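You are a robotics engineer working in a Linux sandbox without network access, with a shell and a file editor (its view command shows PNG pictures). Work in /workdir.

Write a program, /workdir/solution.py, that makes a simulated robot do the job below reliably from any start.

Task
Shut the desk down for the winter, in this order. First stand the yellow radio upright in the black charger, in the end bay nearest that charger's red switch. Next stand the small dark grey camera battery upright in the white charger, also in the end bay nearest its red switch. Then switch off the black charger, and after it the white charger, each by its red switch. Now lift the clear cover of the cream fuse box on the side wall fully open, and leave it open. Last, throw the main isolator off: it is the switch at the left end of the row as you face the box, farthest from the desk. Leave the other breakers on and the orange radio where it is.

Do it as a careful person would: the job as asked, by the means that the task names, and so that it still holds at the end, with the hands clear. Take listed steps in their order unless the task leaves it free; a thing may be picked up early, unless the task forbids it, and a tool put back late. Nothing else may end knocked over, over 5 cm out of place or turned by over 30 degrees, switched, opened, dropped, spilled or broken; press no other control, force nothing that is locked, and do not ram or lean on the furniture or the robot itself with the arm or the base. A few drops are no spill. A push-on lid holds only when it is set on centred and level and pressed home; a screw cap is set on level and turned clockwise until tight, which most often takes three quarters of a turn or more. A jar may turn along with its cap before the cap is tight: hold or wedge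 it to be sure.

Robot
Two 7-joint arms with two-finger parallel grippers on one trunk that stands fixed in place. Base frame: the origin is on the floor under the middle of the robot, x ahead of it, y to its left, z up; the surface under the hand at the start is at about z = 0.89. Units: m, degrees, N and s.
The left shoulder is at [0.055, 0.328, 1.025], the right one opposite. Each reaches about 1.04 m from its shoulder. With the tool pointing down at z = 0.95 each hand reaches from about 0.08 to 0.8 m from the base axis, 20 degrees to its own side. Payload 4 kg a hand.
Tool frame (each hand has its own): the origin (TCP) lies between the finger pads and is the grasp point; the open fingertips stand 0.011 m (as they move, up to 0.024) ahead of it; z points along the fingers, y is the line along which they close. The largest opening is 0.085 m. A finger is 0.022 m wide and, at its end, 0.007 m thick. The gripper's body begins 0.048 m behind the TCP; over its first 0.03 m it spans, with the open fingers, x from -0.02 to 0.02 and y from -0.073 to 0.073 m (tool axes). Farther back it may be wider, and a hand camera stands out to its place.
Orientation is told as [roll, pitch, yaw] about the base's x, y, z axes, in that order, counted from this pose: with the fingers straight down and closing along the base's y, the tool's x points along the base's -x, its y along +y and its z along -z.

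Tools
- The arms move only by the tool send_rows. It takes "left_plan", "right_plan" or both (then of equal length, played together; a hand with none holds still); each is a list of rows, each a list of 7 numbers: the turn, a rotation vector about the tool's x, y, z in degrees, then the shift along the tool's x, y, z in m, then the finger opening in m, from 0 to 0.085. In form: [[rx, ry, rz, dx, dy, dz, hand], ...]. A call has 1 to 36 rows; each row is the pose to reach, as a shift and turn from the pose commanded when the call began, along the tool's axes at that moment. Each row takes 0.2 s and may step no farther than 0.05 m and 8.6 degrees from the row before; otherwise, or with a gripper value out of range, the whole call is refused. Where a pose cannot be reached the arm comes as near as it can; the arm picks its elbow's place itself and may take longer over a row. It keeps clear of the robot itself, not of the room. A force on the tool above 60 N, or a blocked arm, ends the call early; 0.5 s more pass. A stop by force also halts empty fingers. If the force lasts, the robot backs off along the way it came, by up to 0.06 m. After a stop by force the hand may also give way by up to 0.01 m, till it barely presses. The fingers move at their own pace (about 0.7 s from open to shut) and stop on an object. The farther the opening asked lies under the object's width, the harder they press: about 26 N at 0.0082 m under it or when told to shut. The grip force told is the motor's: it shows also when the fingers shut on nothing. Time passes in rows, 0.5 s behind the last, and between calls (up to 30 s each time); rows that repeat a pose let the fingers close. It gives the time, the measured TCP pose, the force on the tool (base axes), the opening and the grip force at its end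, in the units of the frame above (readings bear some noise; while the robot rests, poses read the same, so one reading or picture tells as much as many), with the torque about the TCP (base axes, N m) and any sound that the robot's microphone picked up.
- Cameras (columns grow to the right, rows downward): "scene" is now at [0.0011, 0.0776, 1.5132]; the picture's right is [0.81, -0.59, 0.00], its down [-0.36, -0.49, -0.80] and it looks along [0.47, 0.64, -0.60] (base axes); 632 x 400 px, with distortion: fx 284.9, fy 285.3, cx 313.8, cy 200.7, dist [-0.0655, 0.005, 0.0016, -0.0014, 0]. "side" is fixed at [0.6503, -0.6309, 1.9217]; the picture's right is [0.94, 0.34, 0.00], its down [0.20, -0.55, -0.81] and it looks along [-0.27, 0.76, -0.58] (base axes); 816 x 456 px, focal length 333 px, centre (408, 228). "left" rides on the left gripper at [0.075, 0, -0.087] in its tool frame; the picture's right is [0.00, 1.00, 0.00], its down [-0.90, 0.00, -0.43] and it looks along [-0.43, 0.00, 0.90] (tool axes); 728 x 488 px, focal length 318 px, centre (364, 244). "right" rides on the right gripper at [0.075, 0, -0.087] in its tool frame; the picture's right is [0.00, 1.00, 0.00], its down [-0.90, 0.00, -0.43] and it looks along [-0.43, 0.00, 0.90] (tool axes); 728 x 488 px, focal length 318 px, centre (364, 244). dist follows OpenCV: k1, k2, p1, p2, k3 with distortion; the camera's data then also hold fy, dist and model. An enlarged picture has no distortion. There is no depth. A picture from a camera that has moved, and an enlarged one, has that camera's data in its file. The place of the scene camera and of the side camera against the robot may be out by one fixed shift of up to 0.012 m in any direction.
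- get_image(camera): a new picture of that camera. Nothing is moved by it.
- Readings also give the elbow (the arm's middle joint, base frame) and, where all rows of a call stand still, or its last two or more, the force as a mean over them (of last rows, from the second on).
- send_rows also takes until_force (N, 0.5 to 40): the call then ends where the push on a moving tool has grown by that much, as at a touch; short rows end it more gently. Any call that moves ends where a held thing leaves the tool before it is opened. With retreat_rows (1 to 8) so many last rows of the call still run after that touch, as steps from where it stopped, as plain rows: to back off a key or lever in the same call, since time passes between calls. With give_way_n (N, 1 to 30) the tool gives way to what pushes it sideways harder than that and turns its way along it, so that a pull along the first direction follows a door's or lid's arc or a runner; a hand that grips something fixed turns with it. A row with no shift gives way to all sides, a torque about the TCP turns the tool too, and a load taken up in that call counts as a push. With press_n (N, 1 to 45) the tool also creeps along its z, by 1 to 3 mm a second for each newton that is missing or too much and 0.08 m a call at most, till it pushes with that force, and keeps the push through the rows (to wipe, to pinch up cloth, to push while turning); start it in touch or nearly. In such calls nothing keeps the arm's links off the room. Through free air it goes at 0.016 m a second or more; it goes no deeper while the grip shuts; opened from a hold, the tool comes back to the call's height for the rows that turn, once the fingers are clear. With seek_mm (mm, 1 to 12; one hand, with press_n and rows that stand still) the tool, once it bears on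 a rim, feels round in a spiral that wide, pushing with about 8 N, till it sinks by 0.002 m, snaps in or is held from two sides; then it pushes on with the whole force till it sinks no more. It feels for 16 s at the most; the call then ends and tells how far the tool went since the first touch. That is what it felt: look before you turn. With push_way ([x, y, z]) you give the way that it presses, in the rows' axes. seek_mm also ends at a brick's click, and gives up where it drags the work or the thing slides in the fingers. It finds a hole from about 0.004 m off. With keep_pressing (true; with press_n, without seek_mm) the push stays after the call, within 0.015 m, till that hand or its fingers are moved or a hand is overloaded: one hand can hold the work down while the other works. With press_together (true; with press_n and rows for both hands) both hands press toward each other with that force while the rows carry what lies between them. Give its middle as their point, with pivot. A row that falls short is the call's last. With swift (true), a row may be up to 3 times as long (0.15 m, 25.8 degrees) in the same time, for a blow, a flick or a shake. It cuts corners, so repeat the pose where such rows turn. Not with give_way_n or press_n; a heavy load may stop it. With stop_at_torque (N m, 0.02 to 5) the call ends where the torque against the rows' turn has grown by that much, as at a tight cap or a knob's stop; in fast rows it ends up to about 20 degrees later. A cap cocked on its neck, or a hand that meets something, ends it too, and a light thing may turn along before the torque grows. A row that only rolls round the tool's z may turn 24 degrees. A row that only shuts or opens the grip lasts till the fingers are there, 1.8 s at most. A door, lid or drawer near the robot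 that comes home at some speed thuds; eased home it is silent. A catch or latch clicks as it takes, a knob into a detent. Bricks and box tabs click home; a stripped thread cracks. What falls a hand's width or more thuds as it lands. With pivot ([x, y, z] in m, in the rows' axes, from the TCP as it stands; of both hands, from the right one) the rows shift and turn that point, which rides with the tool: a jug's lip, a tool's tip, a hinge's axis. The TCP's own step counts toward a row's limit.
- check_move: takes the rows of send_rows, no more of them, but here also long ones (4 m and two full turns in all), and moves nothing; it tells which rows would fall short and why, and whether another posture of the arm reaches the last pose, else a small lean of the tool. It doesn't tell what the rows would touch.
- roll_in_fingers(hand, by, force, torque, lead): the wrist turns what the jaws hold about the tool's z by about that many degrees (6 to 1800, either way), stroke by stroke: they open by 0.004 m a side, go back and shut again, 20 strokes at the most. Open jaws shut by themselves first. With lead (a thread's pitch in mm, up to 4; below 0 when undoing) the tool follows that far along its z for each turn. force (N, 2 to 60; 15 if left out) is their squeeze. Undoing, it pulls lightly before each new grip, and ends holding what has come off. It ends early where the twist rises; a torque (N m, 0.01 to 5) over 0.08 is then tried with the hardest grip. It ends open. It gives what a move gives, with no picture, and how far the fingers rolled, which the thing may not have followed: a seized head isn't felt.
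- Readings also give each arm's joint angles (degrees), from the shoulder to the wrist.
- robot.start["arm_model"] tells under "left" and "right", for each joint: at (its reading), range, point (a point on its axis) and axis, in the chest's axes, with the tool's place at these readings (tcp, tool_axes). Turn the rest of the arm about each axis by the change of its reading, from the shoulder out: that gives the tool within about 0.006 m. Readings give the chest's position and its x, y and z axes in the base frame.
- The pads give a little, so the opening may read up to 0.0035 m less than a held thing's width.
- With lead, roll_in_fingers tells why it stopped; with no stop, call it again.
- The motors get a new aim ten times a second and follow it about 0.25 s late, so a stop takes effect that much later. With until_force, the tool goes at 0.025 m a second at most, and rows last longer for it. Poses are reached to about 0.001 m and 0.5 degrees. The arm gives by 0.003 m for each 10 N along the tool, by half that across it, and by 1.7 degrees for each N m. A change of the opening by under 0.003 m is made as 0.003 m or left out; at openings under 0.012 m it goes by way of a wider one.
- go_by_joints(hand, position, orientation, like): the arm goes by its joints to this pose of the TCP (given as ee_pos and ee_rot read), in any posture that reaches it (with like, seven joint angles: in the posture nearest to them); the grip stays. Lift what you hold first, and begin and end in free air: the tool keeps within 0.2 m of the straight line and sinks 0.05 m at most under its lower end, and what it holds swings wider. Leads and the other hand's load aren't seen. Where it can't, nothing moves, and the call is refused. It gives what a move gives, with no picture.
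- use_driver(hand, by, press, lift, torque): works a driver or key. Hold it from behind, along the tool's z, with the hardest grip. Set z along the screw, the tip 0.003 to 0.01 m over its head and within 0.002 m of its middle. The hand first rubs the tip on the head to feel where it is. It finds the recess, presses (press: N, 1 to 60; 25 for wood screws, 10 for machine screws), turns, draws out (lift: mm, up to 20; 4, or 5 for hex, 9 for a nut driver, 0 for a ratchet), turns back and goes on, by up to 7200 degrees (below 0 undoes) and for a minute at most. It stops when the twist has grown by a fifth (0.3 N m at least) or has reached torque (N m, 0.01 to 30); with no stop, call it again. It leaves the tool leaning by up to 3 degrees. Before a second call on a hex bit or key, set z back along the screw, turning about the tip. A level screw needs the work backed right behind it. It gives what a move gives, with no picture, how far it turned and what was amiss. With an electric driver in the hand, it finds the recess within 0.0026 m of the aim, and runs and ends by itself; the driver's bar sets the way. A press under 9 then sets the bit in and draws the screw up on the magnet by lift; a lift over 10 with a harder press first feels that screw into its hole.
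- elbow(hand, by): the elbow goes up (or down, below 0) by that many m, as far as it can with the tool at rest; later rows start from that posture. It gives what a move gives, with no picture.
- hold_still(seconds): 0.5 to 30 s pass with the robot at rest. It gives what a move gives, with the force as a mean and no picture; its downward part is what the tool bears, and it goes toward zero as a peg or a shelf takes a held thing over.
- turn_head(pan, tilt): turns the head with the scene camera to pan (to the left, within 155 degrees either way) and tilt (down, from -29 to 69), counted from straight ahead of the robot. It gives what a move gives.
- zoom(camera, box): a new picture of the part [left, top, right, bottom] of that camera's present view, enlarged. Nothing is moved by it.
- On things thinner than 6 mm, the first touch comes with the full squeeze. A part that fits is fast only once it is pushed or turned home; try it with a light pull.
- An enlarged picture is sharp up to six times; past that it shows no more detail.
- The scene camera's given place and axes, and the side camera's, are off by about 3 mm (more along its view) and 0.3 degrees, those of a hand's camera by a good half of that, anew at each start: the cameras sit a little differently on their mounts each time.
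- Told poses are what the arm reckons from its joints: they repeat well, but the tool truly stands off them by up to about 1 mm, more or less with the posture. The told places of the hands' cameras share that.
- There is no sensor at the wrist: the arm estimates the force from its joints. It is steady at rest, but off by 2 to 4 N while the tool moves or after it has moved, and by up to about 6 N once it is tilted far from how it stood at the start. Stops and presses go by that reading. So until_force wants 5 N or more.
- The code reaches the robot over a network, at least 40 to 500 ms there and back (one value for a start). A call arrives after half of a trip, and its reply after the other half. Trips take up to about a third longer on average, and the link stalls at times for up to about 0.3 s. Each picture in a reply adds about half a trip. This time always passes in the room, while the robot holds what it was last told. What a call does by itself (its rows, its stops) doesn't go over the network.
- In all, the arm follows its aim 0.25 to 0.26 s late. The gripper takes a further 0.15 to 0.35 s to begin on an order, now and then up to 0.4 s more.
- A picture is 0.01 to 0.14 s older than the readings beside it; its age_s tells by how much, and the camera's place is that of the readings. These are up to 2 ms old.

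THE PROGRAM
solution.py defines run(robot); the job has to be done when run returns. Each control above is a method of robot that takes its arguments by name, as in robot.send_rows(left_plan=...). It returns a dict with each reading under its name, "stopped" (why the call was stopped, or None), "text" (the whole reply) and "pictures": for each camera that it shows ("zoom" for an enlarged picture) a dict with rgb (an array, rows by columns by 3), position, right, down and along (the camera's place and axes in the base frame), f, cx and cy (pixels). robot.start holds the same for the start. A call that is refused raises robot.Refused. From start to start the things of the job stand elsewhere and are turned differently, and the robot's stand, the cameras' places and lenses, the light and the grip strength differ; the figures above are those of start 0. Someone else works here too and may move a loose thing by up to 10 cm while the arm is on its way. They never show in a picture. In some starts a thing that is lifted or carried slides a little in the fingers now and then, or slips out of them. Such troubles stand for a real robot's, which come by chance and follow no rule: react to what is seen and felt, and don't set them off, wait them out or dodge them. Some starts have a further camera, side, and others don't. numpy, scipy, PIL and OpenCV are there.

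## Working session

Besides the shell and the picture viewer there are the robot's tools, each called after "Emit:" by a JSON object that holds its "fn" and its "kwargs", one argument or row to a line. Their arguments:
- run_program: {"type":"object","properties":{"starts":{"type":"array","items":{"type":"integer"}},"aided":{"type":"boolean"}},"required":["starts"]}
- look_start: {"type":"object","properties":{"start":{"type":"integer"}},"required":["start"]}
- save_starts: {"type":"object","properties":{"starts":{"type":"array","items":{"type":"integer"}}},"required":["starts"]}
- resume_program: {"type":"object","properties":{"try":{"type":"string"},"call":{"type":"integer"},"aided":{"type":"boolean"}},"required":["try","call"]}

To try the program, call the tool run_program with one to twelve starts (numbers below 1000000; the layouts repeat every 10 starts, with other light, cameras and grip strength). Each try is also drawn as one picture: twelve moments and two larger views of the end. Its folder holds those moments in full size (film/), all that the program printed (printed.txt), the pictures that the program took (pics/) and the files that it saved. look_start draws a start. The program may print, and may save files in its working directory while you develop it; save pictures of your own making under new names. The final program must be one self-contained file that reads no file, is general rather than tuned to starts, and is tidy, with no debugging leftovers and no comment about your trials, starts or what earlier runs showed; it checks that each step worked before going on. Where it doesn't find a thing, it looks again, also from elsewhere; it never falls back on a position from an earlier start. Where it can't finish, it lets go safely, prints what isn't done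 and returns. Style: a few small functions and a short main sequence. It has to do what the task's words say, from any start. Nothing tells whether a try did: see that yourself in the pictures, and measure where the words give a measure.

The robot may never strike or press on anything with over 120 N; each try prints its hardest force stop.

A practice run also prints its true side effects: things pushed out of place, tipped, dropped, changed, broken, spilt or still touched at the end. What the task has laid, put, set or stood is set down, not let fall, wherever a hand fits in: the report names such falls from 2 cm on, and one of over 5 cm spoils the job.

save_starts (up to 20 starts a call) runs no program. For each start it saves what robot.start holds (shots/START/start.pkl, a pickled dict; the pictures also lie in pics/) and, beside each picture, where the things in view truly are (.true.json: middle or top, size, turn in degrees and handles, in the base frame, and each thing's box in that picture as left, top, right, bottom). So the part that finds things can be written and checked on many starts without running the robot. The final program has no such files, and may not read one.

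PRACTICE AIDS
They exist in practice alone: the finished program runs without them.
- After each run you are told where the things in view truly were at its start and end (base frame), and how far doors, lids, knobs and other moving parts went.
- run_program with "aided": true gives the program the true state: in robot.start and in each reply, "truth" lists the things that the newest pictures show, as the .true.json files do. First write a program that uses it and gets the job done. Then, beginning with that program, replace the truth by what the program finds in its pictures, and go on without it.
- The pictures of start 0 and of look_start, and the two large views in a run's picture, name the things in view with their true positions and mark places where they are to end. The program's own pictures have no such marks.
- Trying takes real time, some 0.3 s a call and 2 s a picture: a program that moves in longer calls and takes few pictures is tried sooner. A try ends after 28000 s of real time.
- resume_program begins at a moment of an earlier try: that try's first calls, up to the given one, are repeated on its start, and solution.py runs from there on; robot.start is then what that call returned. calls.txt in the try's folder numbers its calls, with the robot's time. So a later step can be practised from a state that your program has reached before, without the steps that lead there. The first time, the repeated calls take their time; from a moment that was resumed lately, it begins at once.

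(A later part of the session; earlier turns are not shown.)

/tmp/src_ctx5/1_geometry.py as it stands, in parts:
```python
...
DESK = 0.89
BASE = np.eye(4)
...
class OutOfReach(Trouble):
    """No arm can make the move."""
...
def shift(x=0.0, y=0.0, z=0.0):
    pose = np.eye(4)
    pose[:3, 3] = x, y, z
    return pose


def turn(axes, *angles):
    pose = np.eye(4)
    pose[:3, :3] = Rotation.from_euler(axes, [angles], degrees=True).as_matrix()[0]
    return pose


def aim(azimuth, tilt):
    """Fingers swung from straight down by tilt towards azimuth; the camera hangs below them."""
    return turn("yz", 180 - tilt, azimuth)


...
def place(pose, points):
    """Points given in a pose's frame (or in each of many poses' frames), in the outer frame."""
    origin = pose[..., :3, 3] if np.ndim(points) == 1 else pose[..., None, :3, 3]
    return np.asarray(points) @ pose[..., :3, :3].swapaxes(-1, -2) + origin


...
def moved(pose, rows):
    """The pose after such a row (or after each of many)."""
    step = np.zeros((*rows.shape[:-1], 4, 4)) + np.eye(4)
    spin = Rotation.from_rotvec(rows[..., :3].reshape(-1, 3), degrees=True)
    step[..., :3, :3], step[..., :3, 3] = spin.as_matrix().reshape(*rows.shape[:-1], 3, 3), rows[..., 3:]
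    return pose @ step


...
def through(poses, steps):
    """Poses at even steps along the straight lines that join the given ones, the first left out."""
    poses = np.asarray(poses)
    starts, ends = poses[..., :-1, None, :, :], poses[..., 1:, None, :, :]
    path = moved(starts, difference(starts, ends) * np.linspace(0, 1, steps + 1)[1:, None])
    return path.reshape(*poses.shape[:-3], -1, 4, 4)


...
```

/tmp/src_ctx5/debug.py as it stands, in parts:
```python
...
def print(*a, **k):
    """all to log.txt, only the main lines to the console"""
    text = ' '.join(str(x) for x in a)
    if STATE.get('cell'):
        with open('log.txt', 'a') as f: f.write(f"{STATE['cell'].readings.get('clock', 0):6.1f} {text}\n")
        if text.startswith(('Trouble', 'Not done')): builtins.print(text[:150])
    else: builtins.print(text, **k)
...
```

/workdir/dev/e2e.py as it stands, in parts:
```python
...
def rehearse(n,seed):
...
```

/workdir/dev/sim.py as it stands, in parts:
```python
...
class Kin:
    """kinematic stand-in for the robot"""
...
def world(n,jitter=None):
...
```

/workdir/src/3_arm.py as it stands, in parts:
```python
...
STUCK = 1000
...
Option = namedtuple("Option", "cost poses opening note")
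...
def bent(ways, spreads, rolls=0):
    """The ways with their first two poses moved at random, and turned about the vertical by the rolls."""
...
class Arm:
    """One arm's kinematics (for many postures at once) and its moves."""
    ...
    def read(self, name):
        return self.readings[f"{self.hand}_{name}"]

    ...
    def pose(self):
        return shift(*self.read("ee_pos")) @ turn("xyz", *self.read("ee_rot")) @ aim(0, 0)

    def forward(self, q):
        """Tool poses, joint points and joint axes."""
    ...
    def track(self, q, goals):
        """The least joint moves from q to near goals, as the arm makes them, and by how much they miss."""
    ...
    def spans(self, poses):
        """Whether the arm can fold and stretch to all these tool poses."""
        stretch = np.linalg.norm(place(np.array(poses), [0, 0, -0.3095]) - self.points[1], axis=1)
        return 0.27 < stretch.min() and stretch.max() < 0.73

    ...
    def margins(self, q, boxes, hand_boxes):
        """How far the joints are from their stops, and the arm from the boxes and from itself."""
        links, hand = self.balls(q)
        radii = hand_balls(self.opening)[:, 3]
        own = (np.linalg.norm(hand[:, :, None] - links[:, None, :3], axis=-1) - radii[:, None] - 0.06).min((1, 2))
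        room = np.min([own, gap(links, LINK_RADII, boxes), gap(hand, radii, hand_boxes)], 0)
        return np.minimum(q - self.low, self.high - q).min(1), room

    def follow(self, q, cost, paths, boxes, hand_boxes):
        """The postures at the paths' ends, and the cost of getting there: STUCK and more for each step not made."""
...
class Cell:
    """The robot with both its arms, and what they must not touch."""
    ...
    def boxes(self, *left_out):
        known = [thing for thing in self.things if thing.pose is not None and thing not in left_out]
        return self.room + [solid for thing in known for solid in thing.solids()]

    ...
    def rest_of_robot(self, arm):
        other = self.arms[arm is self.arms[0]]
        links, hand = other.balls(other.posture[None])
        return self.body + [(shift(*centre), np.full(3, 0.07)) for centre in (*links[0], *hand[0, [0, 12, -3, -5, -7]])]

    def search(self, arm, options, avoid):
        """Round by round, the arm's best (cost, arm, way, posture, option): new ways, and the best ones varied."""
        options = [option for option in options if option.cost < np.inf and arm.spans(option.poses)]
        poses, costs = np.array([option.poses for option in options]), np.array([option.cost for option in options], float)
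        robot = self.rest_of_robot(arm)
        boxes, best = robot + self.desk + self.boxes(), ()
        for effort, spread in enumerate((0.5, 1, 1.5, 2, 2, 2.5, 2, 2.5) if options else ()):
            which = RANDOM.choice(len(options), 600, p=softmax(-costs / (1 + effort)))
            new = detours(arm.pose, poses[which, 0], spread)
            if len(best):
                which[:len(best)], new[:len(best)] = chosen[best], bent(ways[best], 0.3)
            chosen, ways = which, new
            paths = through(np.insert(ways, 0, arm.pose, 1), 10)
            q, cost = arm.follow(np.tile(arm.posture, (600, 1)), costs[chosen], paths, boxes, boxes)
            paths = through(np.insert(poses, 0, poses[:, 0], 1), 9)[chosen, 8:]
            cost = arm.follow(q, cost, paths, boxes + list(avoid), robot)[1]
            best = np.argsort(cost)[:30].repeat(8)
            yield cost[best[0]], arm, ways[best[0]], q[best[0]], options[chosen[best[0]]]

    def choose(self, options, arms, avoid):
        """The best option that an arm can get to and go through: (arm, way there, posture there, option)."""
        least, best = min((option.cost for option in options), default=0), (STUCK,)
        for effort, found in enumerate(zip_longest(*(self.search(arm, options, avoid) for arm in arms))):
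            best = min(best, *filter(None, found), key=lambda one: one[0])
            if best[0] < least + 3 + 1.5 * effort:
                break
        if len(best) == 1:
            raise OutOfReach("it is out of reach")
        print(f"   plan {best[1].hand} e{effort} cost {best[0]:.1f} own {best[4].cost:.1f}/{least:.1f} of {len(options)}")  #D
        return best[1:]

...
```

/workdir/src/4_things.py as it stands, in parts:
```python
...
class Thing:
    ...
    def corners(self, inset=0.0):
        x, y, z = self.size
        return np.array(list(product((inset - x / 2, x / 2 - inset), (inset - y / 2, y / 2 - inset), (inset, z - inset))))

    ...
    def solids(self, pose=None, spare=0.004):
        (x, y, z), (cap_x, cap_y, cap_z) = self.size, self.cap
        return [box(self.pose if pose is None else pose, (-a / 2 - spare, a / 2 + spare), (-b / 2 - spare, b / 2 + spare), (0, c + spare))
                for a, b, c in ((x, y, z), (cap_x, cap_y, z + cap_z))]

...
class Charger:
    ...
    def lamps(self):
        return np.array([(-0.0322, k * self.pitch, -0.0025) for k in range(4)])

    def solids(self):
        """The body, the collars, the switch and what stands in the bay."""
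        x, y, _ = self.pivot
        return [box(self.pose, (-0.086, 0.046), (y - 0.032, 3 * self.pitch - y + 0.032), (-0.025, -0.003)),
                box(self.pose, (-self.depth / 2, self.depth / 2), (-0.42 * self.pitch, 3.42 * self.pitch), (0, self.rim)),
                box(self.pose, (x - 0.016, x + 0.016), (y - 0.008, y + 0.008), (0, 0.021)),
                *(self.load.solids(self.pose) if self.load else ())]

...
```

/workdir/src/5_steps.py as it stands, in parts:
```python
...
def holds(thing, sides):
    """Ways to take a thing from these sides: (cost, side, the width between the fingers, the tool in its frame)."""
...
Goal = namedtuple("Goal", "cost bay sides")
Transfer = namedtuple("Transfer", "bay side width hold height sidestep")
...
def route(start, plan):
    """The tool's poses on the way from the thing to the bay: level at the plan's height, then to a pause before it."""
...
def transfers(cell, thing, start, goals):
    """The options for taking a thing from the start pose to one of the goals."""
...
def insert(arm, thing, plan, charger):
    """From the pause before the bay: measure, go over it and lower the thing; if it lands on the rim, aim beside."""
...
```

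```bash
cd /workdir && cat runs/023_start111/log.txt | head -120; ls runs/023_start111
```

```text
   0.0    plan left e0 cost 1.7 own 0.0/0.0 of 8
   9.8    plan right e0 cost 2.2 own 0.0/0.0 of 8
  23.6    white charger: 3 lamps, err 1.9 [0.7581 -0.4634 0.9139] yaw -134.9 tilt 0.0
  23.6    white charger: 3 lamps, err 1.9 [0.8019 -0.4195 0.9139] yaw -134.9 tilt 0.0
  23.6    white charger: 3 lamps, err 1.9 [0.7163 -0.5968 0.9139] yaw 45.1 tilt 0.0
  23.6    white charger: 3 lamps, err 1.9 [0.6726 -0.6407 0.9139] yaw 45.1 tilt 0.0
  23.6    yellow radio: score 0.90 [0.6576 -0.0722 0.8900] yaw 167.7 tilt 0.0 [0.9, 0.86]
  23.6    battery: score 0.91 [0.6165 -0.2303 0.8900] yaw 90.5 tilt 0.0 [0.91, 0.9, 0.77, 0.77]
  34.1    black charger: 3 lamps, err 1.5 [0.9881 -0.3253 0.9139] yaw 44.6 tilt 0.0
  34.1    black charger: 3 lamps, err 1.5 [0.9276 -0.3850 0.9139] yaw 44.6 tilt 0.0
  34.1    orange radio: score 0.87 [0.8293 -0.1777 0.8900] yaw -141.7 tilt 0.0 [0.87]
  34.1 Done: find the chargers.
  35.7    yellow radio: score 0.91 [0.6598 -0.0730 0.8900] yaw 169.3 tilt 0.0 [0.91, 0.91, 0.87]
  35.7    orange radio: score 0.87 [0.8292 -0.1777 0.8900] yaw -141.6 tilt 0.0 [0.87, 0.87]
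  35.7    battery: score 0.94 [0.6190 -0.2314 0.8900] yaw 90.8 tilt 0.0 [0.94, 0.94, 0.93, 0.72]
  35.7    waysides 99 99 99 99 8 99 99 99 99 10 9 99 10 13 9 10 99 99 99
  35.7    plan right e1 cost 12.4 own 10.3/9.3 of 473
  55.0    yellow radio: score 0.74 [0.6768 -0.0789 0.8900] yaw 164.2 tilt 0.0 [0.74, 0.13]
  57.5    yellow radio: score 0.73 [0.6770 -0.0789 0.8900] yaw 164.4 tilt 0.0 [0.73, 0.73]
  69.0    held 0.90
  77.5    plan right e0 cost 2.6 own 0.0/0.0 of 8
  85.6 Trouble: it is out of reach.
  89.3    black charger: 3 lamps, err 1.5 [0.9881 -0.3253 0.9139] yaw 44.6 tilt 0.0
  89.3    black charger: 3 lamps, err 1.5 [0.9276 -0.3850 0.9139] yaw 44.6 tilt 0.0
  89.3    yellow radio: score 0.86 [0.5156 -0.2591 0.8900] yaw -134.2 tilt 0.0 [0.86, 0.71, 0.69, 0.27]
  89.3    orange radio: score 0.87 [0.8291 -0.1775 0.8900] yaw -142.5 tilt 0.0 [0.87, 0.87]
  89.3    battery: score 0.94 [0.6187 -0.2316 0.8900] yaw 90.5 tilt 0.0 [0.94, 0.94, 0.94, 0.76]
  91.5    yellow radio: score 0.86 [0.5157 -0.2591 0.8900] yaw -135.0 tilt 0.0 [0.86, 0.86, 0.61, 0.27]
  91.5    orange radio: score 0.87 [0.8290 -0.1776 0.8900] yaw -142.1 tilt 0.0 [0.87, 0.87]
  91.5    battery: score 0.94 [0.6187 -0.2316 0.8900] yaw 90.5 tilt 0.0 [0.94, 0.94, 0.94, 0.82]
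  91.5    waysides 99 10 99 99 99 99 99 99 99 99 99 99 99 99 99 99 99 99 99
  91.5    waysides 99 11 9 9 99 11 99 99 99 99 99 99
  91.5 Trouble: it is out of reach.
 112.1    black charger: 3 lamps, err 1.5 [0.9881 -0.3253 0.9139] yaw 44.6 tilt 0.0
 112.1    black charger: 3 lamps, err 1.5 [0.9276 -0.3850 0.9139] yaw 44.6 tilt 0.0
 112.1    yellow radio: score 0.86 [0.5158 -0.2592 0.8900] yaw -135.1 tilt 0.0 [0.86, 0.86, 0.73, 0.28]
 112.1    orange radio: score 0.87 [0.8289 -0.1776 0.8900] yaw -142.2 tilt 0.0 [0.87, 0.87]
 112.1    battery: score 0.94 [0.6195 -0.2318 0.8900] yaw 92.3 tilt 0.0 [0.94, 0.94, 0.94, 0.81]
 114.4    yellow radio: score 0.86 [0.5157 -0.2591 0.8900] yaw 45.0 tilt 0.0 [0.86, 0.86, 0.73, 0.26]
 114.4    orange radio: score 0.87 [0.8292 -0.1777 0.8900] yaw -142.4 tilt 0.0 [0.87, 0.87]
 114.4    battery: score 0.94 [0.6196 -0.2318 0.8900] yaw 92.8 tilt 0.0 [0.94, 0.94, 0.94, 0.8]
 114.4    waysides 99 99 99 99 99 99 99 99 99 99 99 99 99 99 99 99 99 99 99
 114.4    waysides 99 99 10 9 99 11 99 99 99 99 99 99
 114.4 Trouble: it is out of reach.
 132.5    black charger: 3 lamps, err 1.5 [0.9881 -0.3253 0.9139] yaw 44.6 tilt 0.0
 132.5    black charger: 3 lamps, err 1.5 [0.9276 -0.3850 0.9139] yaw 44.6 tilt 0.0
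 132.5    yellow radio: score 0.86 [0.5157 -0.2592 0.8900] yaw -135.0 tilt 0.0 [0.86, 0.86, 0.71, 0.27]
 132.5    orange radio: score 0.87 [0.8293 -0.1777 0.8900] yaw -142.4 tilt 0.0 [0.87, 0.87]
 132.5    battery: score 0.94 [0.6195 -0.2318 0.8900] yaw 92.3 tilt 0.0 [0.94, 0.94, 0.94, 0.8]
 134.7    yellow radio: score 0.86 [0.5156 -0.2591 0.8900] yaw -134.6 tilt 0.0 [0.86, 0.86, 0.61, 0.26]
 134.7    orange radio: score 0.87 [0.8290 -0.1775 0.8900] yaw -142.8 tilt 0.0 [0.87, 0.87]
 134.7    battery: score 0.94 [0.6195 -0.2318 0.8900] yaw 92.3 tilt 0.0 [0.94, 0.94, 0.94, 0.82]
 134.7    waysides 99 10 99 99 99 99 99 99 99 99 99 99 99 99 99 99 99 99 99
 134.7    waysides 99 11 9 9 99 12 99 99 99 99 99 99
 134.7 Trouble: it is out of reach.
 155.4    black charger: 3 lamps, err 1.5 [0.9881 -0.3253 0.9139] yaw 44.6 tilt 0.0
 155.4    black charger: 3 lamps, err 1.5 [0.9276 -0.3850 0.9139] yaw 44.6 tilt 0.0
 155.4    yellow radio: score 0.86 [0.5157 -0.2591 0.8900] yaw -135.0 tilt 0.0 [0.86, 0.86, 0.72, 0.26]
 155.4    orange radio: score 0.87 [0.8291 -0.1776 0.8900] yaw -141.8 tilt 0.0 [0.87, 0.87]
 155.4    battery: score 0.94 [0.6188 -0.2316 0.8900] yaw 91.2 tilt 0.0 [0.94, 0.94, 0.94, 0.82]
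 157.7    yellow radio: score 0.86 [0.5157 -0.2591 0.8900] yaw -135.1 tilt 0.0 [0.86, 0.86, 0.61, 0.25]
 157.7    orange radio: score 0.89 [0.8291 -0.1775 0.8900] yaw -142.7 tilt 0.0 [0.89, 0.89]
 157.7    battery: score 0.94 [0.6190 -0.2316 0.8900] yaw 91.3 tilt 0.0 [0.94, 0.94, 0.94, 0.81]
 157.7    waysides 99 99 99 99 99 99 99 99 99 99 99 99 99 99 99 99 99 99 99
 157.7    waysides 99 99 10 9 99 99 99 99 99 99 99 99
 157.7 Trouble: it is out of reach.
 175.2    black charger: 3 lamps, err 1.5 [0.9881 -0.3253 0.9139] yaw 44.6 tilt 0.0
 175.2    black charger: 3 lamps, err 1.5 [0.9276 -0.3850 0.9139] yaw 44.6 tilt 0.0
 175.2    yellow radio: score 0.86 [0.5157 -0.2591 0.8900] yaw -135.0 tilt 0.0 [0.86, 0.86, 0.67, 0.26]
 175.2    orange radio: score 0.87 [0.8290 -0.1776 0.8900] yaw -142.2 tilt 0.0 [0.87, 0.87]
 175.2    battery: score 0.94 [0.6190 -0.2317 0.8900] yaw 91.1 tilt 0.0 [0.94, 0.94, 0.94, 0.78]
 177.6    yellow radio: score 0.86 [0.5157 -0.2591 0.8900] yaw -135.0 tilt 0.0 [0.86, 0.86, 0.67, 0.27]
 177.6    orange radio: score 0.87 [0.8290 -0.1776 0.8900] yaw -142.8 tilt 0.0 [0.87, 0.87]
 177.6    battery: score 0.95 [0.6194 -0.2316 0.8900] yaw 93.9 tilt 0.0 [0.95, 0.94, 0.94, 0.79]
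 177.6    waysides 99 9 99 99 99 99 99 99 99 99 99 99 99 99 99 99 99 11 99
 177.6    plan left e2 cost 14.8 own 12.3/10.2 of 100
 201.9    yellow radio: score 0.80 [0.5318 -0.2671 0.8900] yaw -136.0 tilt 0.0 [0.8, 0.74]
 204.2    yellow radio: score 0.73 [0.5315 -0.2668 0.8900] yaw 44.6 tilt 0.0 [0.73, 0.73]
 212.7    held 1.00
 221.4    plan left e0 cost 1.5 own 0.0/0.0 of 8
 228.6    plan right e4 cost 11.3 own 7.7/7.7 of 2
 244.1    yellow radio: score 0.80 [0.7456 -0.0608 0.8900] yaw 86.2 tilt 0.0 [0.8, 0.8]
 246.4    yellow radio: score 0.80 [0.7452 -0.0608 0.8900] yaw 85.4 tilt 0.0 [0.8, 0.8]
 258.6    held 0.93
 299.4 Trouble: the black charger is not where it was.
 299.4 Not done: stand the yellow radio in the black charger.
 299.4 Not done: stand the battery in the white charger.
 299.4 Not done: switch off the black charger.
 299.4 Not done: switch off the white charger.
 299.4 Not done: open the fuse box.
 299.4 Not done: throw the main isolator off.
 299.4 end real 780
calls.txt
film
film.png
log.txt
pics
printed.txt
record.pkl
solution.py
```

```bash
cd /workdir && cat dev/sim.py dev/s1.py; grep -h "off by" runs/0[12]*/log.txt | wc -l; grep -h " plan " runs/0[12]*/log.txt | wc -l; grep -h "off by" runs/02*/log.txt | head -30; nproc
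```

```text
exec(open('/workdir/dev/off.py').read())
import time,io,contextlib
STANDS={0:(0,0,0),4:(0,0,0),2:(-.1,-.1,0),5:(-.1,-.1,0),8:(0,-.1,0),3:(-.25,.15,45),6:(-.25,.15,45),7:(-.25,.15,45),9:(-.25,.15,45),1:(-.25,.05,45)}
def room(n): x,y,a=STANDS[n%10]; return np.linalg.inv(shift(x,y)@turn('z',a))
class Kin:
    """kinematic stand-in for the robot"""
    def __init__(s,n): s.start=pickle.load(open(f'/workdir/shots/{n}/start.pkl','rb'))
    def send_rows(s,**k):
        out={'stopped':None,'text':''}
        for arm in s.cell.arms:
            rows=k.get(arm.hand+'_plan')
            if rows:
                q=arm.posture[None]; p0=arm.pose
                for r in rows: q,_=arm.track(q,moved(p0,np.array(r[:6],float))[None])
                p=arm.forward(q)[0][0]@np.linalg.inv(aim(0,0))
                out.update({arm.hand+'_joint angles':np.degrees(q[0]),arm.hand+'_ee_pos':p[:3,3],arm.hand+'_ee_rot':Rotation.from_matrix(p[:3,:3]).as_euler('xyz',degrees=True),arm.hand+'_gripper_width':rows[-1][6]})
        return out
def world(n,jitter=None):
    r=Kin(n); yel,ora,bat=loose_things(); black,white=chargers(); cell=Cell(r,[yel,ora,bat,black,white]); r.cell=cell; R=room(n); T=truth(n)
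    cell.rest()
    black.pose=R@shift(.698,.443,.915); white.pose=R@shift(.698,.077,.915); ora.pose=R@shift(.478,.52,.89)@turn('z',-90)
    o=ora.pose[:2,3]; ts=T['beach radio']
    for t in ts:
        if np.linalg.norm(np.array(t['centre'][:2])-o)<.02: ora.pose=true_pose(t)
        else: yel.pose=true_pose(t)
    bat.pose=true_pose(T['camera battery'][0]) if 'camera battery' in T else R@shift(.45,.2,.89)
    cell.room=keep_out(black,white)
    return cell,yel,ora,bat,black,white,R
# stress: fetch from random poses.  s1.py seed count lying(0/1) thing(r/b)
exec(open('/workdir/dev/e2e.py').read().split("def rehearse")[0])
g=globals()
Arm.view=lambda *a:None; Thing.find=lambda *a:True; Charger.refit=lambda *a:None; Charger.charges=lambda *a:True; Cell.view=lambda *a:None; Charger.find=lambda *a:True
g['seen_hold']=lambda a,t,h:h; g['survey']=lambda cell,*a:cell.rest()
def lower(arm,seat,depth): arm.send([seat]); return 0
Arm.holds=lambda *a:True
seed,count,lying,kind=int(sys.argv[1]),int(sys.argv[2]),int(sys.argv[3]),sys.argv[4]
rng=np.random.default_rng(seed)
for k in range(count):
    n=int(rng.integers(10)); buf=io.StringIO(); t=time.time()
    with contextlib.redirect_stdout(io.StringIO()): cell,yel,ora,bat,black,white,R=world(n)
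    th,ch=(yel,black) if kind=='r' else (bat,white)
    if kind=='b': cell.things.remove(yel); black.load=yel
    while 1:
        if lying: f=rng.random(); xy=th.pose[:3,3]*(1-f)+f*place(ch.pose,[-.12,0,0])+rng.normal(size=3)*.02
        else: a=rng.random()*6.28; xy=th.pose[:3,3]+.1*np.array([np.cos(a),np.sin(a),0])*rng.uniform(.5,1)
        p=shift(*xy[:2],DESK)@turn('z',rng.uniform(0,360))
        if lying: p=p@shift(z=th.size[0]/2)@turn('y',90)@turn('z',180*rng.integers(2))
        if gap(place(p,th.points()),0,cell.boxes(th))>(.005 if lying else .02) and place(np.linalg.inv(R),p[:3,3])[0]>.23: break
    th.pose=p; res='FAIL'
    with contextlib.redirect_stdout(buf):
        for tr in range(2):
            try: fetch(cell,th,ch); res='ok'; break
            except Trouble as e: print('Trouble',e)
    out=[]
    for l in buf.getvalue().split('\n'):
        w=l.split()
        if l.startswith('   plan'): out.append(w[1][0]+w[2][1:]+':'+w[4].split('.')[0])
        elif l.startswith('Trouble'): out.append('['+l[8:30]+']')
        elif l.startswith('   waysides'): out.append('W')
    q=np.linalg.inv(R)@p
    print(n,res,f'{time.time()-t:.0f}s',q[:2,3].round(2),round(bearing(q[:3,2 if lying else 1])),' '.join(out),flush=True)
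96
761
 209.7    off by [22. -3. 17.  1.  3.  0. -5.]
 226.3    off by [19.  5.  5. -0. 14. -6. -8.]
 210.1    off by [-33.   1. -33.  -1.   1.   0.  -0.]
 109.8    off by [-17.   6. -29.  -1.  22. -10. -14.]
 210.1    off by [-7.  1. -3.  0.  3.  4. -4.]
  53.7    off by [10. -1. 10.  1. -2. -1.  2.]
 113.0    off by [-1.  1. -7. -2.  7. -2. -1.]
 122.2    off by [-10.   3.  -4.   0.  -4.   1.   6.]
 248.3    off by [-11.  -3.   0.   0.  17.  12. -17.]
 257.9    off by [10.  1.  7.  1.  3. -1. -2.]
  68.6    off by [ 4.  3. -3.  0.  0.  6. -2.]
  93.6    off by [-3. -4.  6.  0. -5. -7.  0.]
 196.5    off by [ 50. -27.  88.   1. -24.  -5.  33.]
 182.9    off by [-8.  2. -4. -0. -4. -2.  1.]
 215.2    off by [ 7. -3.  3. -0. -0.  4.  2.]
 222.0    off by [-9.  2. -5. -0. -4. -2.  2.]
 227.3    off by [-7.  1. -3. -0.  2. -3. -4.]
 135.3    off by [13. -0. 12.  1.  0. -0. -2.]
  49.7    off by [-7. -2. -5. -0. -3.  3.  3.]
 204.4    off by [-6.  1. -4.  0. -1.  0.  1.]
 111.7    off by [-9.  1. -8. -0. -1. -1.  1.]
 179.7    off by [-16.   3.  -9.   0.  -4.  -1.   6.]
  50.5    off by [ 9. -1.  9.  0. -1. -1.  1.]
 160.8    off by [ 10.   8.  -3.   0.   8.  -3. -11.]
 173.6    off by [-6. -1. -1. -0. -6.  4.  5.]
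 163.5    off by [-14.   1. -14.  -0.   1.   0.  -1.]
 199.3    off by [-12.   3.  -5.   0.  -7.  -3.   3.]
 205.2    off by [-12.   3.  -5.  -0.   3.  -7.  -7.]
 101.4    off by [ 3. -5. 10. -0. -6.  6.  3.]
2
```

```bash
mkdir -p /tmp/src_ctx6 && cp /workdir/src/* /tmp/src_ctx6/ 2>/dev/null; cd /workdir/dev && cat off.py && cat > collect.py <<'EOF'
# collect planner problems from offline rehearsals -> /tmp/problems_N.pkl
exec(open('/workdir/dev/e2e.py').read().split("if __name__")[0])
P=[]
choose0=Cell.choose
def choose(cell,options,arms,avoid):
    t=time.time()
    item=dict(n=CUR,readings={k:v for k,v in cell.readings.items() if k.startswith(('left_','right_'))},openings=[a.opening for a in cell.arms],boxes=cell.boxes(),
              options=[(o.cost,np.array(o.poses),o.opening) for o in options],arms=[a.hand for a in arms],avoid=list(avoid),who=[f.function for f in inspect.stack()[1:6]])
    P.append(item)
    return choose0(cell,options,arms,avoid)
import inspect
Cell.choose=choose
for a in sys.argv[2:]:
    CUR=int(a)
    with contextlib.redirect_stdout(io.StringIO()): r=rehearse(CUR,int(sys.argv[1]))
    print(CUR,r,len(P),flush=True)
pickle.dump(P,open(f'/tmp/problems_{sys.argv[1]}.pkl','wb'))
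EOF
export OMP_NUM_THREADS=1; (time python3 collect.py 1 1 2 3 0 8) 2>&1 & (time python3 collect.py 2 1 5 6 7 9) 2>&1; wait
```

```text
import pickle,sys,glob,json,numpy as np
for _f in sorted(glob.glob('/workdir/src/[0-9]_*.py'))+['/workdir/src/debug.py']: exec(compile(open(_f).read(),_f,'exec'))
np.set_printoptions(precision=4,suppress=True,linewidth=200)
class Fake:
    def __init__(s,n): s.start=pickle.load(open(f'/workdir/shots/{n}/start.pkl','rb'))
I=np.eye(4)
def pic(path):
    path=path.replace('.png',''); p=json.load(open(path+'.json')); p['rgb']=cv2.imread(path+'.png')[:,:,::-1].copy(); return View(p)
def truth(n):
    T={}
    for f in glob.glob(f'/workdir/shots/{n%10}/pics/*.true.json')+glob.glob(f'/workdir/shots/{n%10+10}/pics/*.true.json'):
        for t in json.load(open(f))['things']:
            L=T.setdefault(t['name'],[])
            if not any(np.allclose(t.get('centre',t.get('top')),u.get('centre',u.get('top')),atol=.01) for u in L): L.append(t)
    return T
def overlay(v,th,pose,mask=None,k=4,r=40,out=300):
    c=v.pixels(th.middle(pose)); im=(v.rgb[:,:,::-1]*255).astype(np.uint8).copy(); k=out/(2*r)
    M=np.array([[k,0,out/2-k*c[0]],[0,k,out/2-k*c[1]]]); a=cv2.warpAffine(np.clip(im*1.5,0,255).astype(np.uint8),M,(out,out),flags=cv2.INTER_LINEAR)
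    if mask is not None:
        m=cv2.warpAffine(mask.astype(np.uint8)*255,M,(out,out),flags=cv2.INTER_LINEAR)>127
        cv2.drawContours(a,cv2.findContours(m.astype(np.uint8),cv2.RETR_LIST,cv2.CHAIN_APPROX_NONE)[0],-1,(0,255,0),1)
    S=np.random.default_rng(0).normal(size=(200,3)); S/=np.linalg.norm(S,axis=1,keepdims=True)
    P=v.pixels(place(pose,(th.corners(th.rounding)[:,None]+S*th.rounding).reshape(-1,3)))@M[:,:2].T+M[:,2]
    cv2.polylines(a,[cv2.convexHull((P*8).astype(np.int32))],True,(255,0,255),1,cv2.LINE_AA,3); return a
def sheet(ims,cols,name='/workdir/v/a.png'):
    ims=list(ims)+[np.zeros_like(ims[0])]*(-len(ims)%cols); cv2.imwrite(name,np.vstack([np.hstack(ims[i:i+cols]) for i in range(0,len(ims),cols)]))
def true_pose(t): return shift(t['centre'][0],t['centre'][1],t['foot_top_z'][0])@turn('z',t['yaw']-90)
1 ok 22
1 ok 25
5 ok 41
2 ok 46
6 ok 62
3 ok 69
7 ok 82
9 ok 102

real	1m55.324s
user	1m54.184s
sys	0m0.247s
0 ok 103
8 ok 128

real	2m52.272s
user	2m50.340s
sys	0m0.225s
```

```bash
cd /workdir/dev && cat > bench.py <<'EOF'
# bench.py variant.py part nparts [hard]
exec(open('/workdir/dev/sim.py').read())
import warnings; warnings.simplefilter("ignore")
if sys.argv[1]!='-': exec(open(sys.argv[1]).read())
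P=pickle.load(open('/tmp/problems_1.pkl','rb'))+pickle.load(open('/tmp/problems_2.pkl','rb'))
part,nparts=int(sys.argv[2]),int(sys.argv[3]); hard=len(sys.argv)>4
CELLS={}
def load(p,k):
    if p['n'] not in CELLS:
        r=Kin(p['n']); CELLS[p['n']]=Cell(r,[]); r.cell=CELLS[p['n']]
    c=CELLS[p['n']]; c.readings.update(p['readings']); c.room=p['boxes']
    for a,o in zip(c.arms,p['openings']): a.opening=o
    if hard:
        rng=np.random.default_rng(k)
        for a in c.arms:
            G=np.array([a.aside@aim(rng.uniform(0,360),0) for _ in range(200)]); q=a.posture*0+np.radians([-60,-10,0,90,0,100,0])+rng.normal(size=(200,7))*[.7,.3,.7,.1,.3,.1,2]
            for _ in range(10): q2,miss=a.track(q,G); q=q+np.clip(q2-q,-.5,.5)
            B=c.body+c.desk+c.boxes(); slack,room=a.margins(q,B,B); i=np.flatnonzero((miss<.001)&(slack>.15)&(room>.02))[0]
            pp=a.forward(q[i:i+1])[0][0]@np.linalg.inv(aim(0,0))
            c.readings.update({a.hand+'_joint angles':np.degrees(q[i]),a.hand+'_ee_pos':pp[:3,3],a.hand+'_ee_rot':Rotation.from_matrix(pp[:3,:3]).as_euler('xyz',degrees=True)})
    return c,[Option(a,b,o,None) for a,b,o in p['options']],(c.arms if hard else [a for a in c.arms if a.hand in p['arms']]),p['avoid']
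if __name__=='__main__':
  res={}
  for k,p in enumerate(P):
    if k%nparts!=part or (hard and 'rest' in p['who']): continue
    RANDOM=np.random.default_rng(k); c,o,arms,avoid=load(p,k); buf=io.StringIO(); t=time.time()
    with contextlib.redirect_stdout(buf):
        try: c.choose(o,arms,avoid); w=buf.getvalue().split(); res[k]=(float(w[4]),int(w[2][1:]),time.time()-t)
        except OutOfReach: res[k]=(99,9,time.time()-t)
  pickle.dump(res,open(f"/tmp/bench_{sys.argv[1].split('.')[0]}_{part}_{int(hard)}.pkl",'wb'))
  A=np.array(list(res.values())); ok=A[:,0]<99
  print(sys.argv[1:],f'n {len(A)} fail {(~ok).sum()} cost {A[ok,0].mean():.2f} effort {A[ok,1].mean():.2f} time {A[:,2].mean():.2f}')
EOF
cat > v1.py <<'EOF'
def solve(self, poses, spread):
    q = self.posture + spread * RANDOM.normal(size=(len(poses), 7))
    for _ in range(6):
        q += (self.track(q, poses)[0] - q).clip(-0.7, 0.7)
    return (q + np.pi) % (2 * np.pi) - np.pi
Arm.solve=solve
def detours(arm, goals, spread):
    ends = arm.solve(goals, 0.6*spread).clip(arm.low,arm.high)
    ways = np.stack([arm.forward(arm.posture + (ends - arm.posture) * k)[0] for k in (1/3, 2/3)] + [goals],1)
    half=len(goals)//2
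    ways[:half] = through(np.stack([np.broadcast_to(arm.pose, goals.shape), goals], 1), 3)[:half]
    ways[:, :2, 2, 3] += 0.12 * RANDOM.random((len(goals), 1))
    return bent(ways, spread)
import inspect
_s=open('/workdir/src/3_arm.py').read(); _s=_s[_s.index('    def search('):_s.index('    def choose(')]
import textwrap
exec(textwrap.dedent(_s).replace('detours(arm.pose,','detours(arm,')); Cell.search=search
EOF
export OMP_NUM_THREADS=1; python3 bench.py - 0 2 & python3 bench.py v1.py 0 2; wait;  python3 bench.py - 0 2 hard & python3 bench.py v1.py 0 2 hard; wait
```

```text
['-', '0', '2'] n 115 fail 9 cost 2.48 effort 0.19 time 0.77
['v1.py', '0', '2'] n 115 fail 8 cost 2.36 effort 0.09 time 0.89
['-', '0', '2', 'hard'] n 91 fail 4 cost 2.99 effort 0.68 time 0.94
['v1.py', '0', '2', 'hard'] n 91 fail 2 cost 2.58 effort 0.21 time 1.04
```

```bash
cd /workdir/dev && cat > v2.py <<'EOF'
import os
NV=int(os.environ.get('NV',3)); CART=float(os.environ.get('CART',.33))
def solve(self, poses):
    q = self.posture + 2 * RANDOM.random((len(poses), 1)) * RANDOM.normal(size=(len(poses), 7))
    for _ in range(6):
        q += (self.track(q, poses)[0] - q).clip(-0.7, 0.7)
    return (q + np.pi) % (2 * np.pi) - np.pi
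Arm.solve=solve
def bent(ways, spreads):
    n=ways.shape[1]-1
    scatter = RANDOM.normal(size=(len(ways), 1, 6)) + 0.5 * RANDOM.normal(size=(len(ways), n, 6))
    scatter *= spreads * RANDOM.random((len(ways), 1, 1)) * [30, 30, 50, 0.12, 0.12, 0.12]
    ways = ways.copy()
    ways[:, :-1, :3, :3] = (moved(BASE, scatter) @ ways[:, :-1])[..., :3, :3]
    ways[:, :-1, :3, 3] += scatter[..., 3:]
    return ways
def detours(arm, ends, goals, spread):
    ways = np.stack([arm.forward(arm.posture + (ends - arm.posture) * k/NV)[0] for k in range(1,NV)] + [goals],1)
    half=int(len(goals)*CART)
    ways[:half] = through(np.stack([np.broadcast_to(arm.pose, goals.shape), goals], 1), NV)[:half]
    ways[:, :-1, 2, 3] += 0.12 * RANDOM.random((len(goals), 1))
    return bent(ways, spread)
def search(self, arm, options, avoid):
    options = [option for option in options if option.cost < np.inf and arm.spans(option.poses)]
    if not options: return
    poses, costs = np.array([option.poses for option in options]), np.array([option.cost for option in options], float)
    robot = self.rest_of_robot(arm)
    boxes, best = robot + self.desk + self.boxes(), ()
    tasks = through(np.insert(poses, 0, poses[:, 0], 1), 9)[:, 8:]
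    tried = RANDOM.choice(len(options), 1000, p=softmax(-costs / 3))
    ends = arm.solve(poses[tried, 0])
    worth = arm.follow(ends, costs[tried], tasks[tried], boxes + list(avoid), robot)[1]
    worth += 0.06 * np.abs(ends - arm.posture).sum(1)
    for effort, spread in enumerate((0.5, 1, 1, 1.5, 1.5, 2, 2, 2.5) if worth.min() < STUCK else ()):
        pick = RANDOM.choice(len(tried), 600, p=softmax(-worth / (1 + effort)))
        which, new = tried[pick], detours(arm, ends[pick], poses[tried[pick], 0], spread)
        if len(best):
            which[-len(best):], new[-len(best):] = chosen[best], bent(ways[best], 0.3)
        chosen, ways = which, new
        paths = through(np.insert(ways, 0, arm.pose, 1), 30//NV)
        q, cost = arm.follow(np.tile(arm.posture, (600, 1)), costs[chosen], paths, boxes, boxes)
        cost = arm.follow(q, cost, tasks[chosen], boxes + list(avoid), robot)[1]
        best = np.argsort(cost)[:30].repeat(8)
        yield cost[best[0]], arm, ways[best[0]], q[best[0]], options[chosen[best[0]]]
Cell.search=search
def choose(self, options, arms, avoid):
        least, best = min((option.cost for option in options), default=0), (STUCK,)
        for effort, found in enumerate(zip_longest(*(self.search(arm, options, avoid) for arm in arms))):
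            best = min(best, *filter(None, found), key=lambda one: one[0])
            if best[0] < least + 3 + 1.5 * effort:
                break
        if len(best) == 1:
            raise OutOfReach("it is out of reach")
        print(f"   plan {best[1].hand} e{effort} cost {best[0]:.1f} own {best[4].cost:.1f}/{least:.1f} of {len(options)}")  #D
        return best[1:]
EOF
export OMP_NUM_THREADS=1; python3 bench.py v2.py 0 2 & python3 bench.py v2.py 0 2 hard; wait; cp v2.py v3.py;  NV=5 python3 bench.py v3.py 0 2 & NV=5 python3 bench.py v3.py 0 2 hard; wait
python3 - <<'EOF'
import pickle
P=pickle.load(open('/tmp/problems_1.pkl','rb'))+pickle.load(open('/tmp/problems_2.pkl','rb'))
for h in (0,1):
    R=[pickle.load(open(f'/tmp/bench_{v}_0_{h}.pkl','rb')) for v in ('-','v1','v2','v3')]
    for k in R[0]:
        c=[r[k][0] for r in R]
        if max(c)-min(c)>1.5 or max(c)==99: print(h,k,P[k]['n'],P[k]['who'][1:4],P[k]['arms'],len(P[k]['options']),[(r[k][0],r[k][1]) for r in R])
EOF
```

```text
['v2.py', '0', '2'] n 115 fail 7 cost 2.34 effort 0.16 time 1.10
['v2.py', '0', '2', 'hard'] n 91 fail 2 cost 2.46 effort 0.18 time 1.34
['v3.py', '0', '2', 'hard'] n 91 fail 3 cost 2.50 effort 0.10 time 1.04
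['v3.py', '0', '2'] n 115 fail 8 cost 2.34 effort 0.10 time 0.95
0 2 1 ['begin', 'pick_up', 'transfer'] ['left', 'right'] 0 [(99, 9), (99, 9), (99, 9), (99, 9)]
0 4 1 ['begin', 'pick_up', 'transfer'] ['left'] 17 [(99, 9), (99, 9), (99, 9), (99, 9)]
0 16 1 ['begin', 'hand_views', 'find'] ['right'] 1 [(99, 9), (99, 9), (99, 9), (99, 9)]
0 58 3 ['begin', 'hand_views', 'find'] ['right'] 1 [(99, 9), (99, 9), (99, 9), (99, 9)]
0 60 3 ['begin', 'hand_views', 'find'] ['left', 'right'] 1 [(99, 9), (1.3, 0), (1.3, 0), (1.3, 0)]
0 130 1 ['begin', 'pick_up', 'transfer'] ['left', 'right'] 0 [(99, 9), (99, 9), (99, 9), (99, 9)]
0 184 6 ['begin', 'hand_views', 'find'] ['left'] 1 [(99, 9), (99, 9), (3.3, 7), (99, 9)]
0 202 7 ['begin', 'hand_views', 'find'] ['right'] 1 [(99, 9), (99, 9), (99, 9), (99, 9)]
0 222 9 ['begin', 'hand_views', 'find'] ['right'] 1 [(99, 9), (99, 9), (99, 9), (99, 9)]
1 2 1 ['begin', 'pick_up', 'transfer'] ['left', 'right'] 0 [(99, 9), (99, 9), (99, 9), (99, 9)]
1 36 2 ['begin', 'hand_views', 'find'] ['left'] 9 [(5.0, 2), (1.2, 0), (1.2, 0), (1.5, 0)]
1 86 0 ['begin', 'hand_views', 'find'] ['left', 'right'] 1 [(3.3, 5), (3.5, 2), (3.6, 7), (99, 9)]
1 90 0 ['begin', 'hand_views', 'find'] ['left', 'right'] 1 [(99, 9), (2.4, 0), (2.3, 0), (3.0, 0)]
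1 130 1 ['begin', 'pick_up', 'transfer'] ['left', 'right'] 0 [(99, 9), (99, 9), (99, 9), (99, 9)]
1 178 6 ['begin', 'hand_views', 'find'] ['right'] 9 [(4.3, 1), (2.8, 0), (2.0, 0), (1.8, 0)]
1 188 6 ['begin', 'hand_views', 'find'] ['left'] 1 [(99, 9), (1.3, 0), (1.3, 0), (1.3, 0)]
1 206 7 ['begin', 'open_cover', 'attempt'] ['left'] 15 [(3.8, 1), (2.4, 1), (2.0, 0), (2.6, 0)]
```

```bash
cd /workdir/dev && cat > t46.py <<'EOF'
exec(open('/workdir/dev/bench.py').read().split("if __name__")[0])
with contextlib.redirect_stdout(io.StringIO()): cell,yel,ora,bat,black,white,R=world(1)
ora.pose=R@shift(.478,.52,DESK)@turn('z',-5); goal=Goal(0,black.pose,(0,180)); hard=True
for x,y,az in ((-.27,-.2,0),(-.36,-.2,0),(-.18,-.2,40),(-.36,-.1,40),(-.27,0,0),(-.36,0,-40)):
    spot=black.pose@shift(x,y,-.025)@turn('z',az)
    opts=list(transfers(cell,yel,spot,[goal])); out=[]
    for k in range(8):
        p=dict(n=1,readings={},openings=[.085,.085],boxes=cell.boxes(yel)+yel.solids(spot),options=[(o.cost,np.array(o.poses),o.opening) for o in opts],arms=['right'],avoid=[])
        c,o,arms,avoid=load(p,k); buf=io.StringIO(); RANDOM=np.random.default_rng(k)
        with contextlib.redirect_stdout(buf):
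            try: c.choose(o,arms,avoid); w=buf.getvalue().split(); out.append(w[1][0]+w[2][1:]+':'+w[4])
            except OutOfReach: out.append('x')
    print(x,y,az,len(opts),*out,flush=True)
EOF
export OMP_NUM_THREADS=1; python3 t46.py - 0 1 > /tmp/a.txt & python3 t46.py v2.py 0 1 > /tmp/b.txt; wait; cat /tmp/a.txt /tmp/b.txt
```

```text
-0.27 -0.2 0 31 r0:7.9 r0:8.0 r1:8.7 r1:8.3 r3:9.0 x r0:8.0 r0:8.2
-0.36 -0.2 0 31 r0:8.4 r0:8.5 r1:8.7 r1:8.9 r2:9.1 r3:10.4 r0:8.2 r1:8.9
-0.18 -0.2 40 15 r1:9.3 r1:8.7 r2:10.0 r1:9.4 r1:9.9 r1:8.4 r1:8.5 r1:8.8
-0.36 -0.1 40 15 r1:9.2 r1:9.1 r1:9.4 r1:9.5 r1:9.7 r1:10.0 r0:9.0 r1:9.1
-0.27 0 0 31 r0:9.1 r0:9.1 r1:9.8 r1:9.4 r2:10.8 r4:9.7 r0:9.1 r0:9.2
-0.36 0 -40 30 x x r3:11.8 r2:11.5 r2:11.6 x x x
-0.27 -0.2 0 31 r0:7.9 r0:8.0 r0:8.1 r0:8.1 r0:8.5 r0:8.4 r0:8.0 r0:8.2
-0.36 -0.2 0 31 r0:8.6 r1:8.5 r1:8.4 r0:8.2 r0:8.5 r1:9.8 r0:8.2 r1:9.0
-0.18 -0.2 40 15 r1:8.7 r1:8.7 r1:9.0 r1:8.6 r1:8.7 r0:8.3 r1:8.5 r1:8.6
-0.36 -0.1 40 15 r0:8.9 r0:9.0 r0:9.0 r0:9.1 r1:9.5 r1:9.2 r0:8.9 r0:9.1
-0.27 0 0 31 r0:9.1 r0:9.1 r0:9.3 r0:9.2 r1:9.6 r1:9.6 r0:9.1 r0:9.2
-0.36 0 -40 30 x x r2:11.6 r2:11.4 r2:11.5 x r2:11.7 x
```

```bash
cd /workdir/dev && cat > t47.py <<'EOF'
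exec(open('/workdir/dev/sim.py').read())
with contextlib.redirect_stdout(io.StringIO()): cell,yel,ora,bat,black,white,R=world(1)
arm=cell.arms[1]
for th,ch in ((yel,black),(bat,white)):
  for (cost,side,width,hold),sidestep in product(holds(th,(0,)),(0,.04)):
    way=route(th.pose,Transfer(ch.pose,side,width,hold,.06,sidestep)); cam=way.pause@arm.eye
    def px(P): 
        s=place(np.linalg.inv(cam),P); return arm.lens.centre+arm.lens.focus*s[...,:2]/s[...,2:]
    hull=cv2.convexHull(px(place(way.pause@np.linalg.inv(hold),th.corners())).astype(np.float32))
    out=[]
    for lamp in ch.lamps():
        p=px(place(ch.pose,lamp+np.array([[0,-.012,0],[0,.012,0]])))
        edge=min(p.min(),(arm.lens.size-p).min()); hid=min(-cv2.pointPolygonTest(hull,tuple(map(float,a)),True) for a in p)
        out.append(f'{edge:5.0f}/{hid:4.0f}')
    print(th.name[0],round(np.degrees(np.arccos(-hold[2,2]))),f'{cost:.1f}',sidestep,*out)
EOF
python3 t47.py; ls /workdir/runs/023_start111/pics | tail -4
```

```text
y 45 0.0 0   120/ -17   120/  46    81/ 178   -51/ 310
y 45 0.0 0.04   120/ -17   120/ 108    19/ 240  -113/ 372
y 52 0.5 0    98/  -6    98/  49    62/ 190   -79/ 332
y 52 0.5 0.04    98/  -6    97/ 116    -4/ 257  -146/ 398
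y 58 0.9 0    78/   5    77/  53    42/ 203  -109/ 354
y 58 0.9 0.04    78/   5    77/ 123   -29/ 274  -180/ 425
y 62 1.1 0    64/  15    63/  57    27/ 213  -132/ 371
y 62 1.1 0.04    64/  15    63/ 130   -48/ 288  -206/ 446
y 66 1.4 0    49/  25    49/  63     9/ 225  -157/ 391
y 66 1.4 0.04    49/  25    49/ 138   -69/ 303  -236/ 469
y 85 2.7 0   -29/ 101   -29/ 130  -113/ 321  -337/ 538
y 85 2.7 0.04   -29/ 101   -30/ 212  -218/ 422  -443/ 642
y 115 4.7 0  -203/ 295  -204/ 404  -619/ 791 -1082/1216
y 115 4.7 0.04  -204/ 297  -375/ 574  -837/ 987 -1300/1425
b 25 0.0 0   231/  -3   231/  38   156/ 133    60/ 228
b 25 0.0 0.04   231/   5   190/ 100    94/ 194    -1/ 289
b 25 1.0 0   236/  -0   236/  38   160/ 131    66/ 224
b 25 1.0 0.04   236/   5   193/  98    99/ 191     6/ 285
b 35 0.7 0   211/  14   210/  42   149/ 139    51/ 237
b 35 0.7 0.04   210/  15   184/ 104    86/ 202   -13/ 300
b 35 1.7 0   215/  16   215/  42   154/ 137    58/ 232
b 35 1.7 0.04   215/  17   188/ 103    92/ 198    -5/ 294
b 45 1.3 0   190/  32   190/  53   140/ 148    37/ 249
b 45 1.3 0.04   190/  33   176/ 113    74/ 213   -29/ 315
b 45 2.3 0   194/  33   194/  53   145/ 145    45/ 244
b 45 2.3 0.04   194/  34   181/ 111    81/ 209   -20/ 308
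b 58 2.2 0   165/  59   165/  75   123/ 167    13/ 273
b 58 2.2 0.04   165/  60   162/ 131    52/ 235   -59/ 343
b 58 3.2 0   168/  58   168/  74   129/ 163    22/ 266
b 58 3.2 0.04   168/  59   168/ 128    60/ 229   -47/ 334
b 80 3.7 0   124/ 104   123/ 122    78/ 220   -53/ 339
b 80 3.7 0.04   124/ 106   123/ 180    -6/ 296  -137/ 420
b 80 4.7 0   125/ 101   124/ 118    87/ 213   -40/ 329
b 80 4.7 0.04   124/ 102   124/ 175     5/ 287  -122/ 407
b 115 6.0 0    78/ 170    78/ 201   -56/ 344  -249/ 520
b 115 6.0 0.04    78/ 174    12/ 287  -180/ 456  -373/ 639
b 115 7.0 0    72/ 166    71/ 195   -44/ 334  -230/ 505
b 115 7.0 0.04    71/ 170    23/ 278  -164/ 442  -351/ 620
093_zoom.json
093_zoom.png
094_zoom.json
094_zoom.png
```

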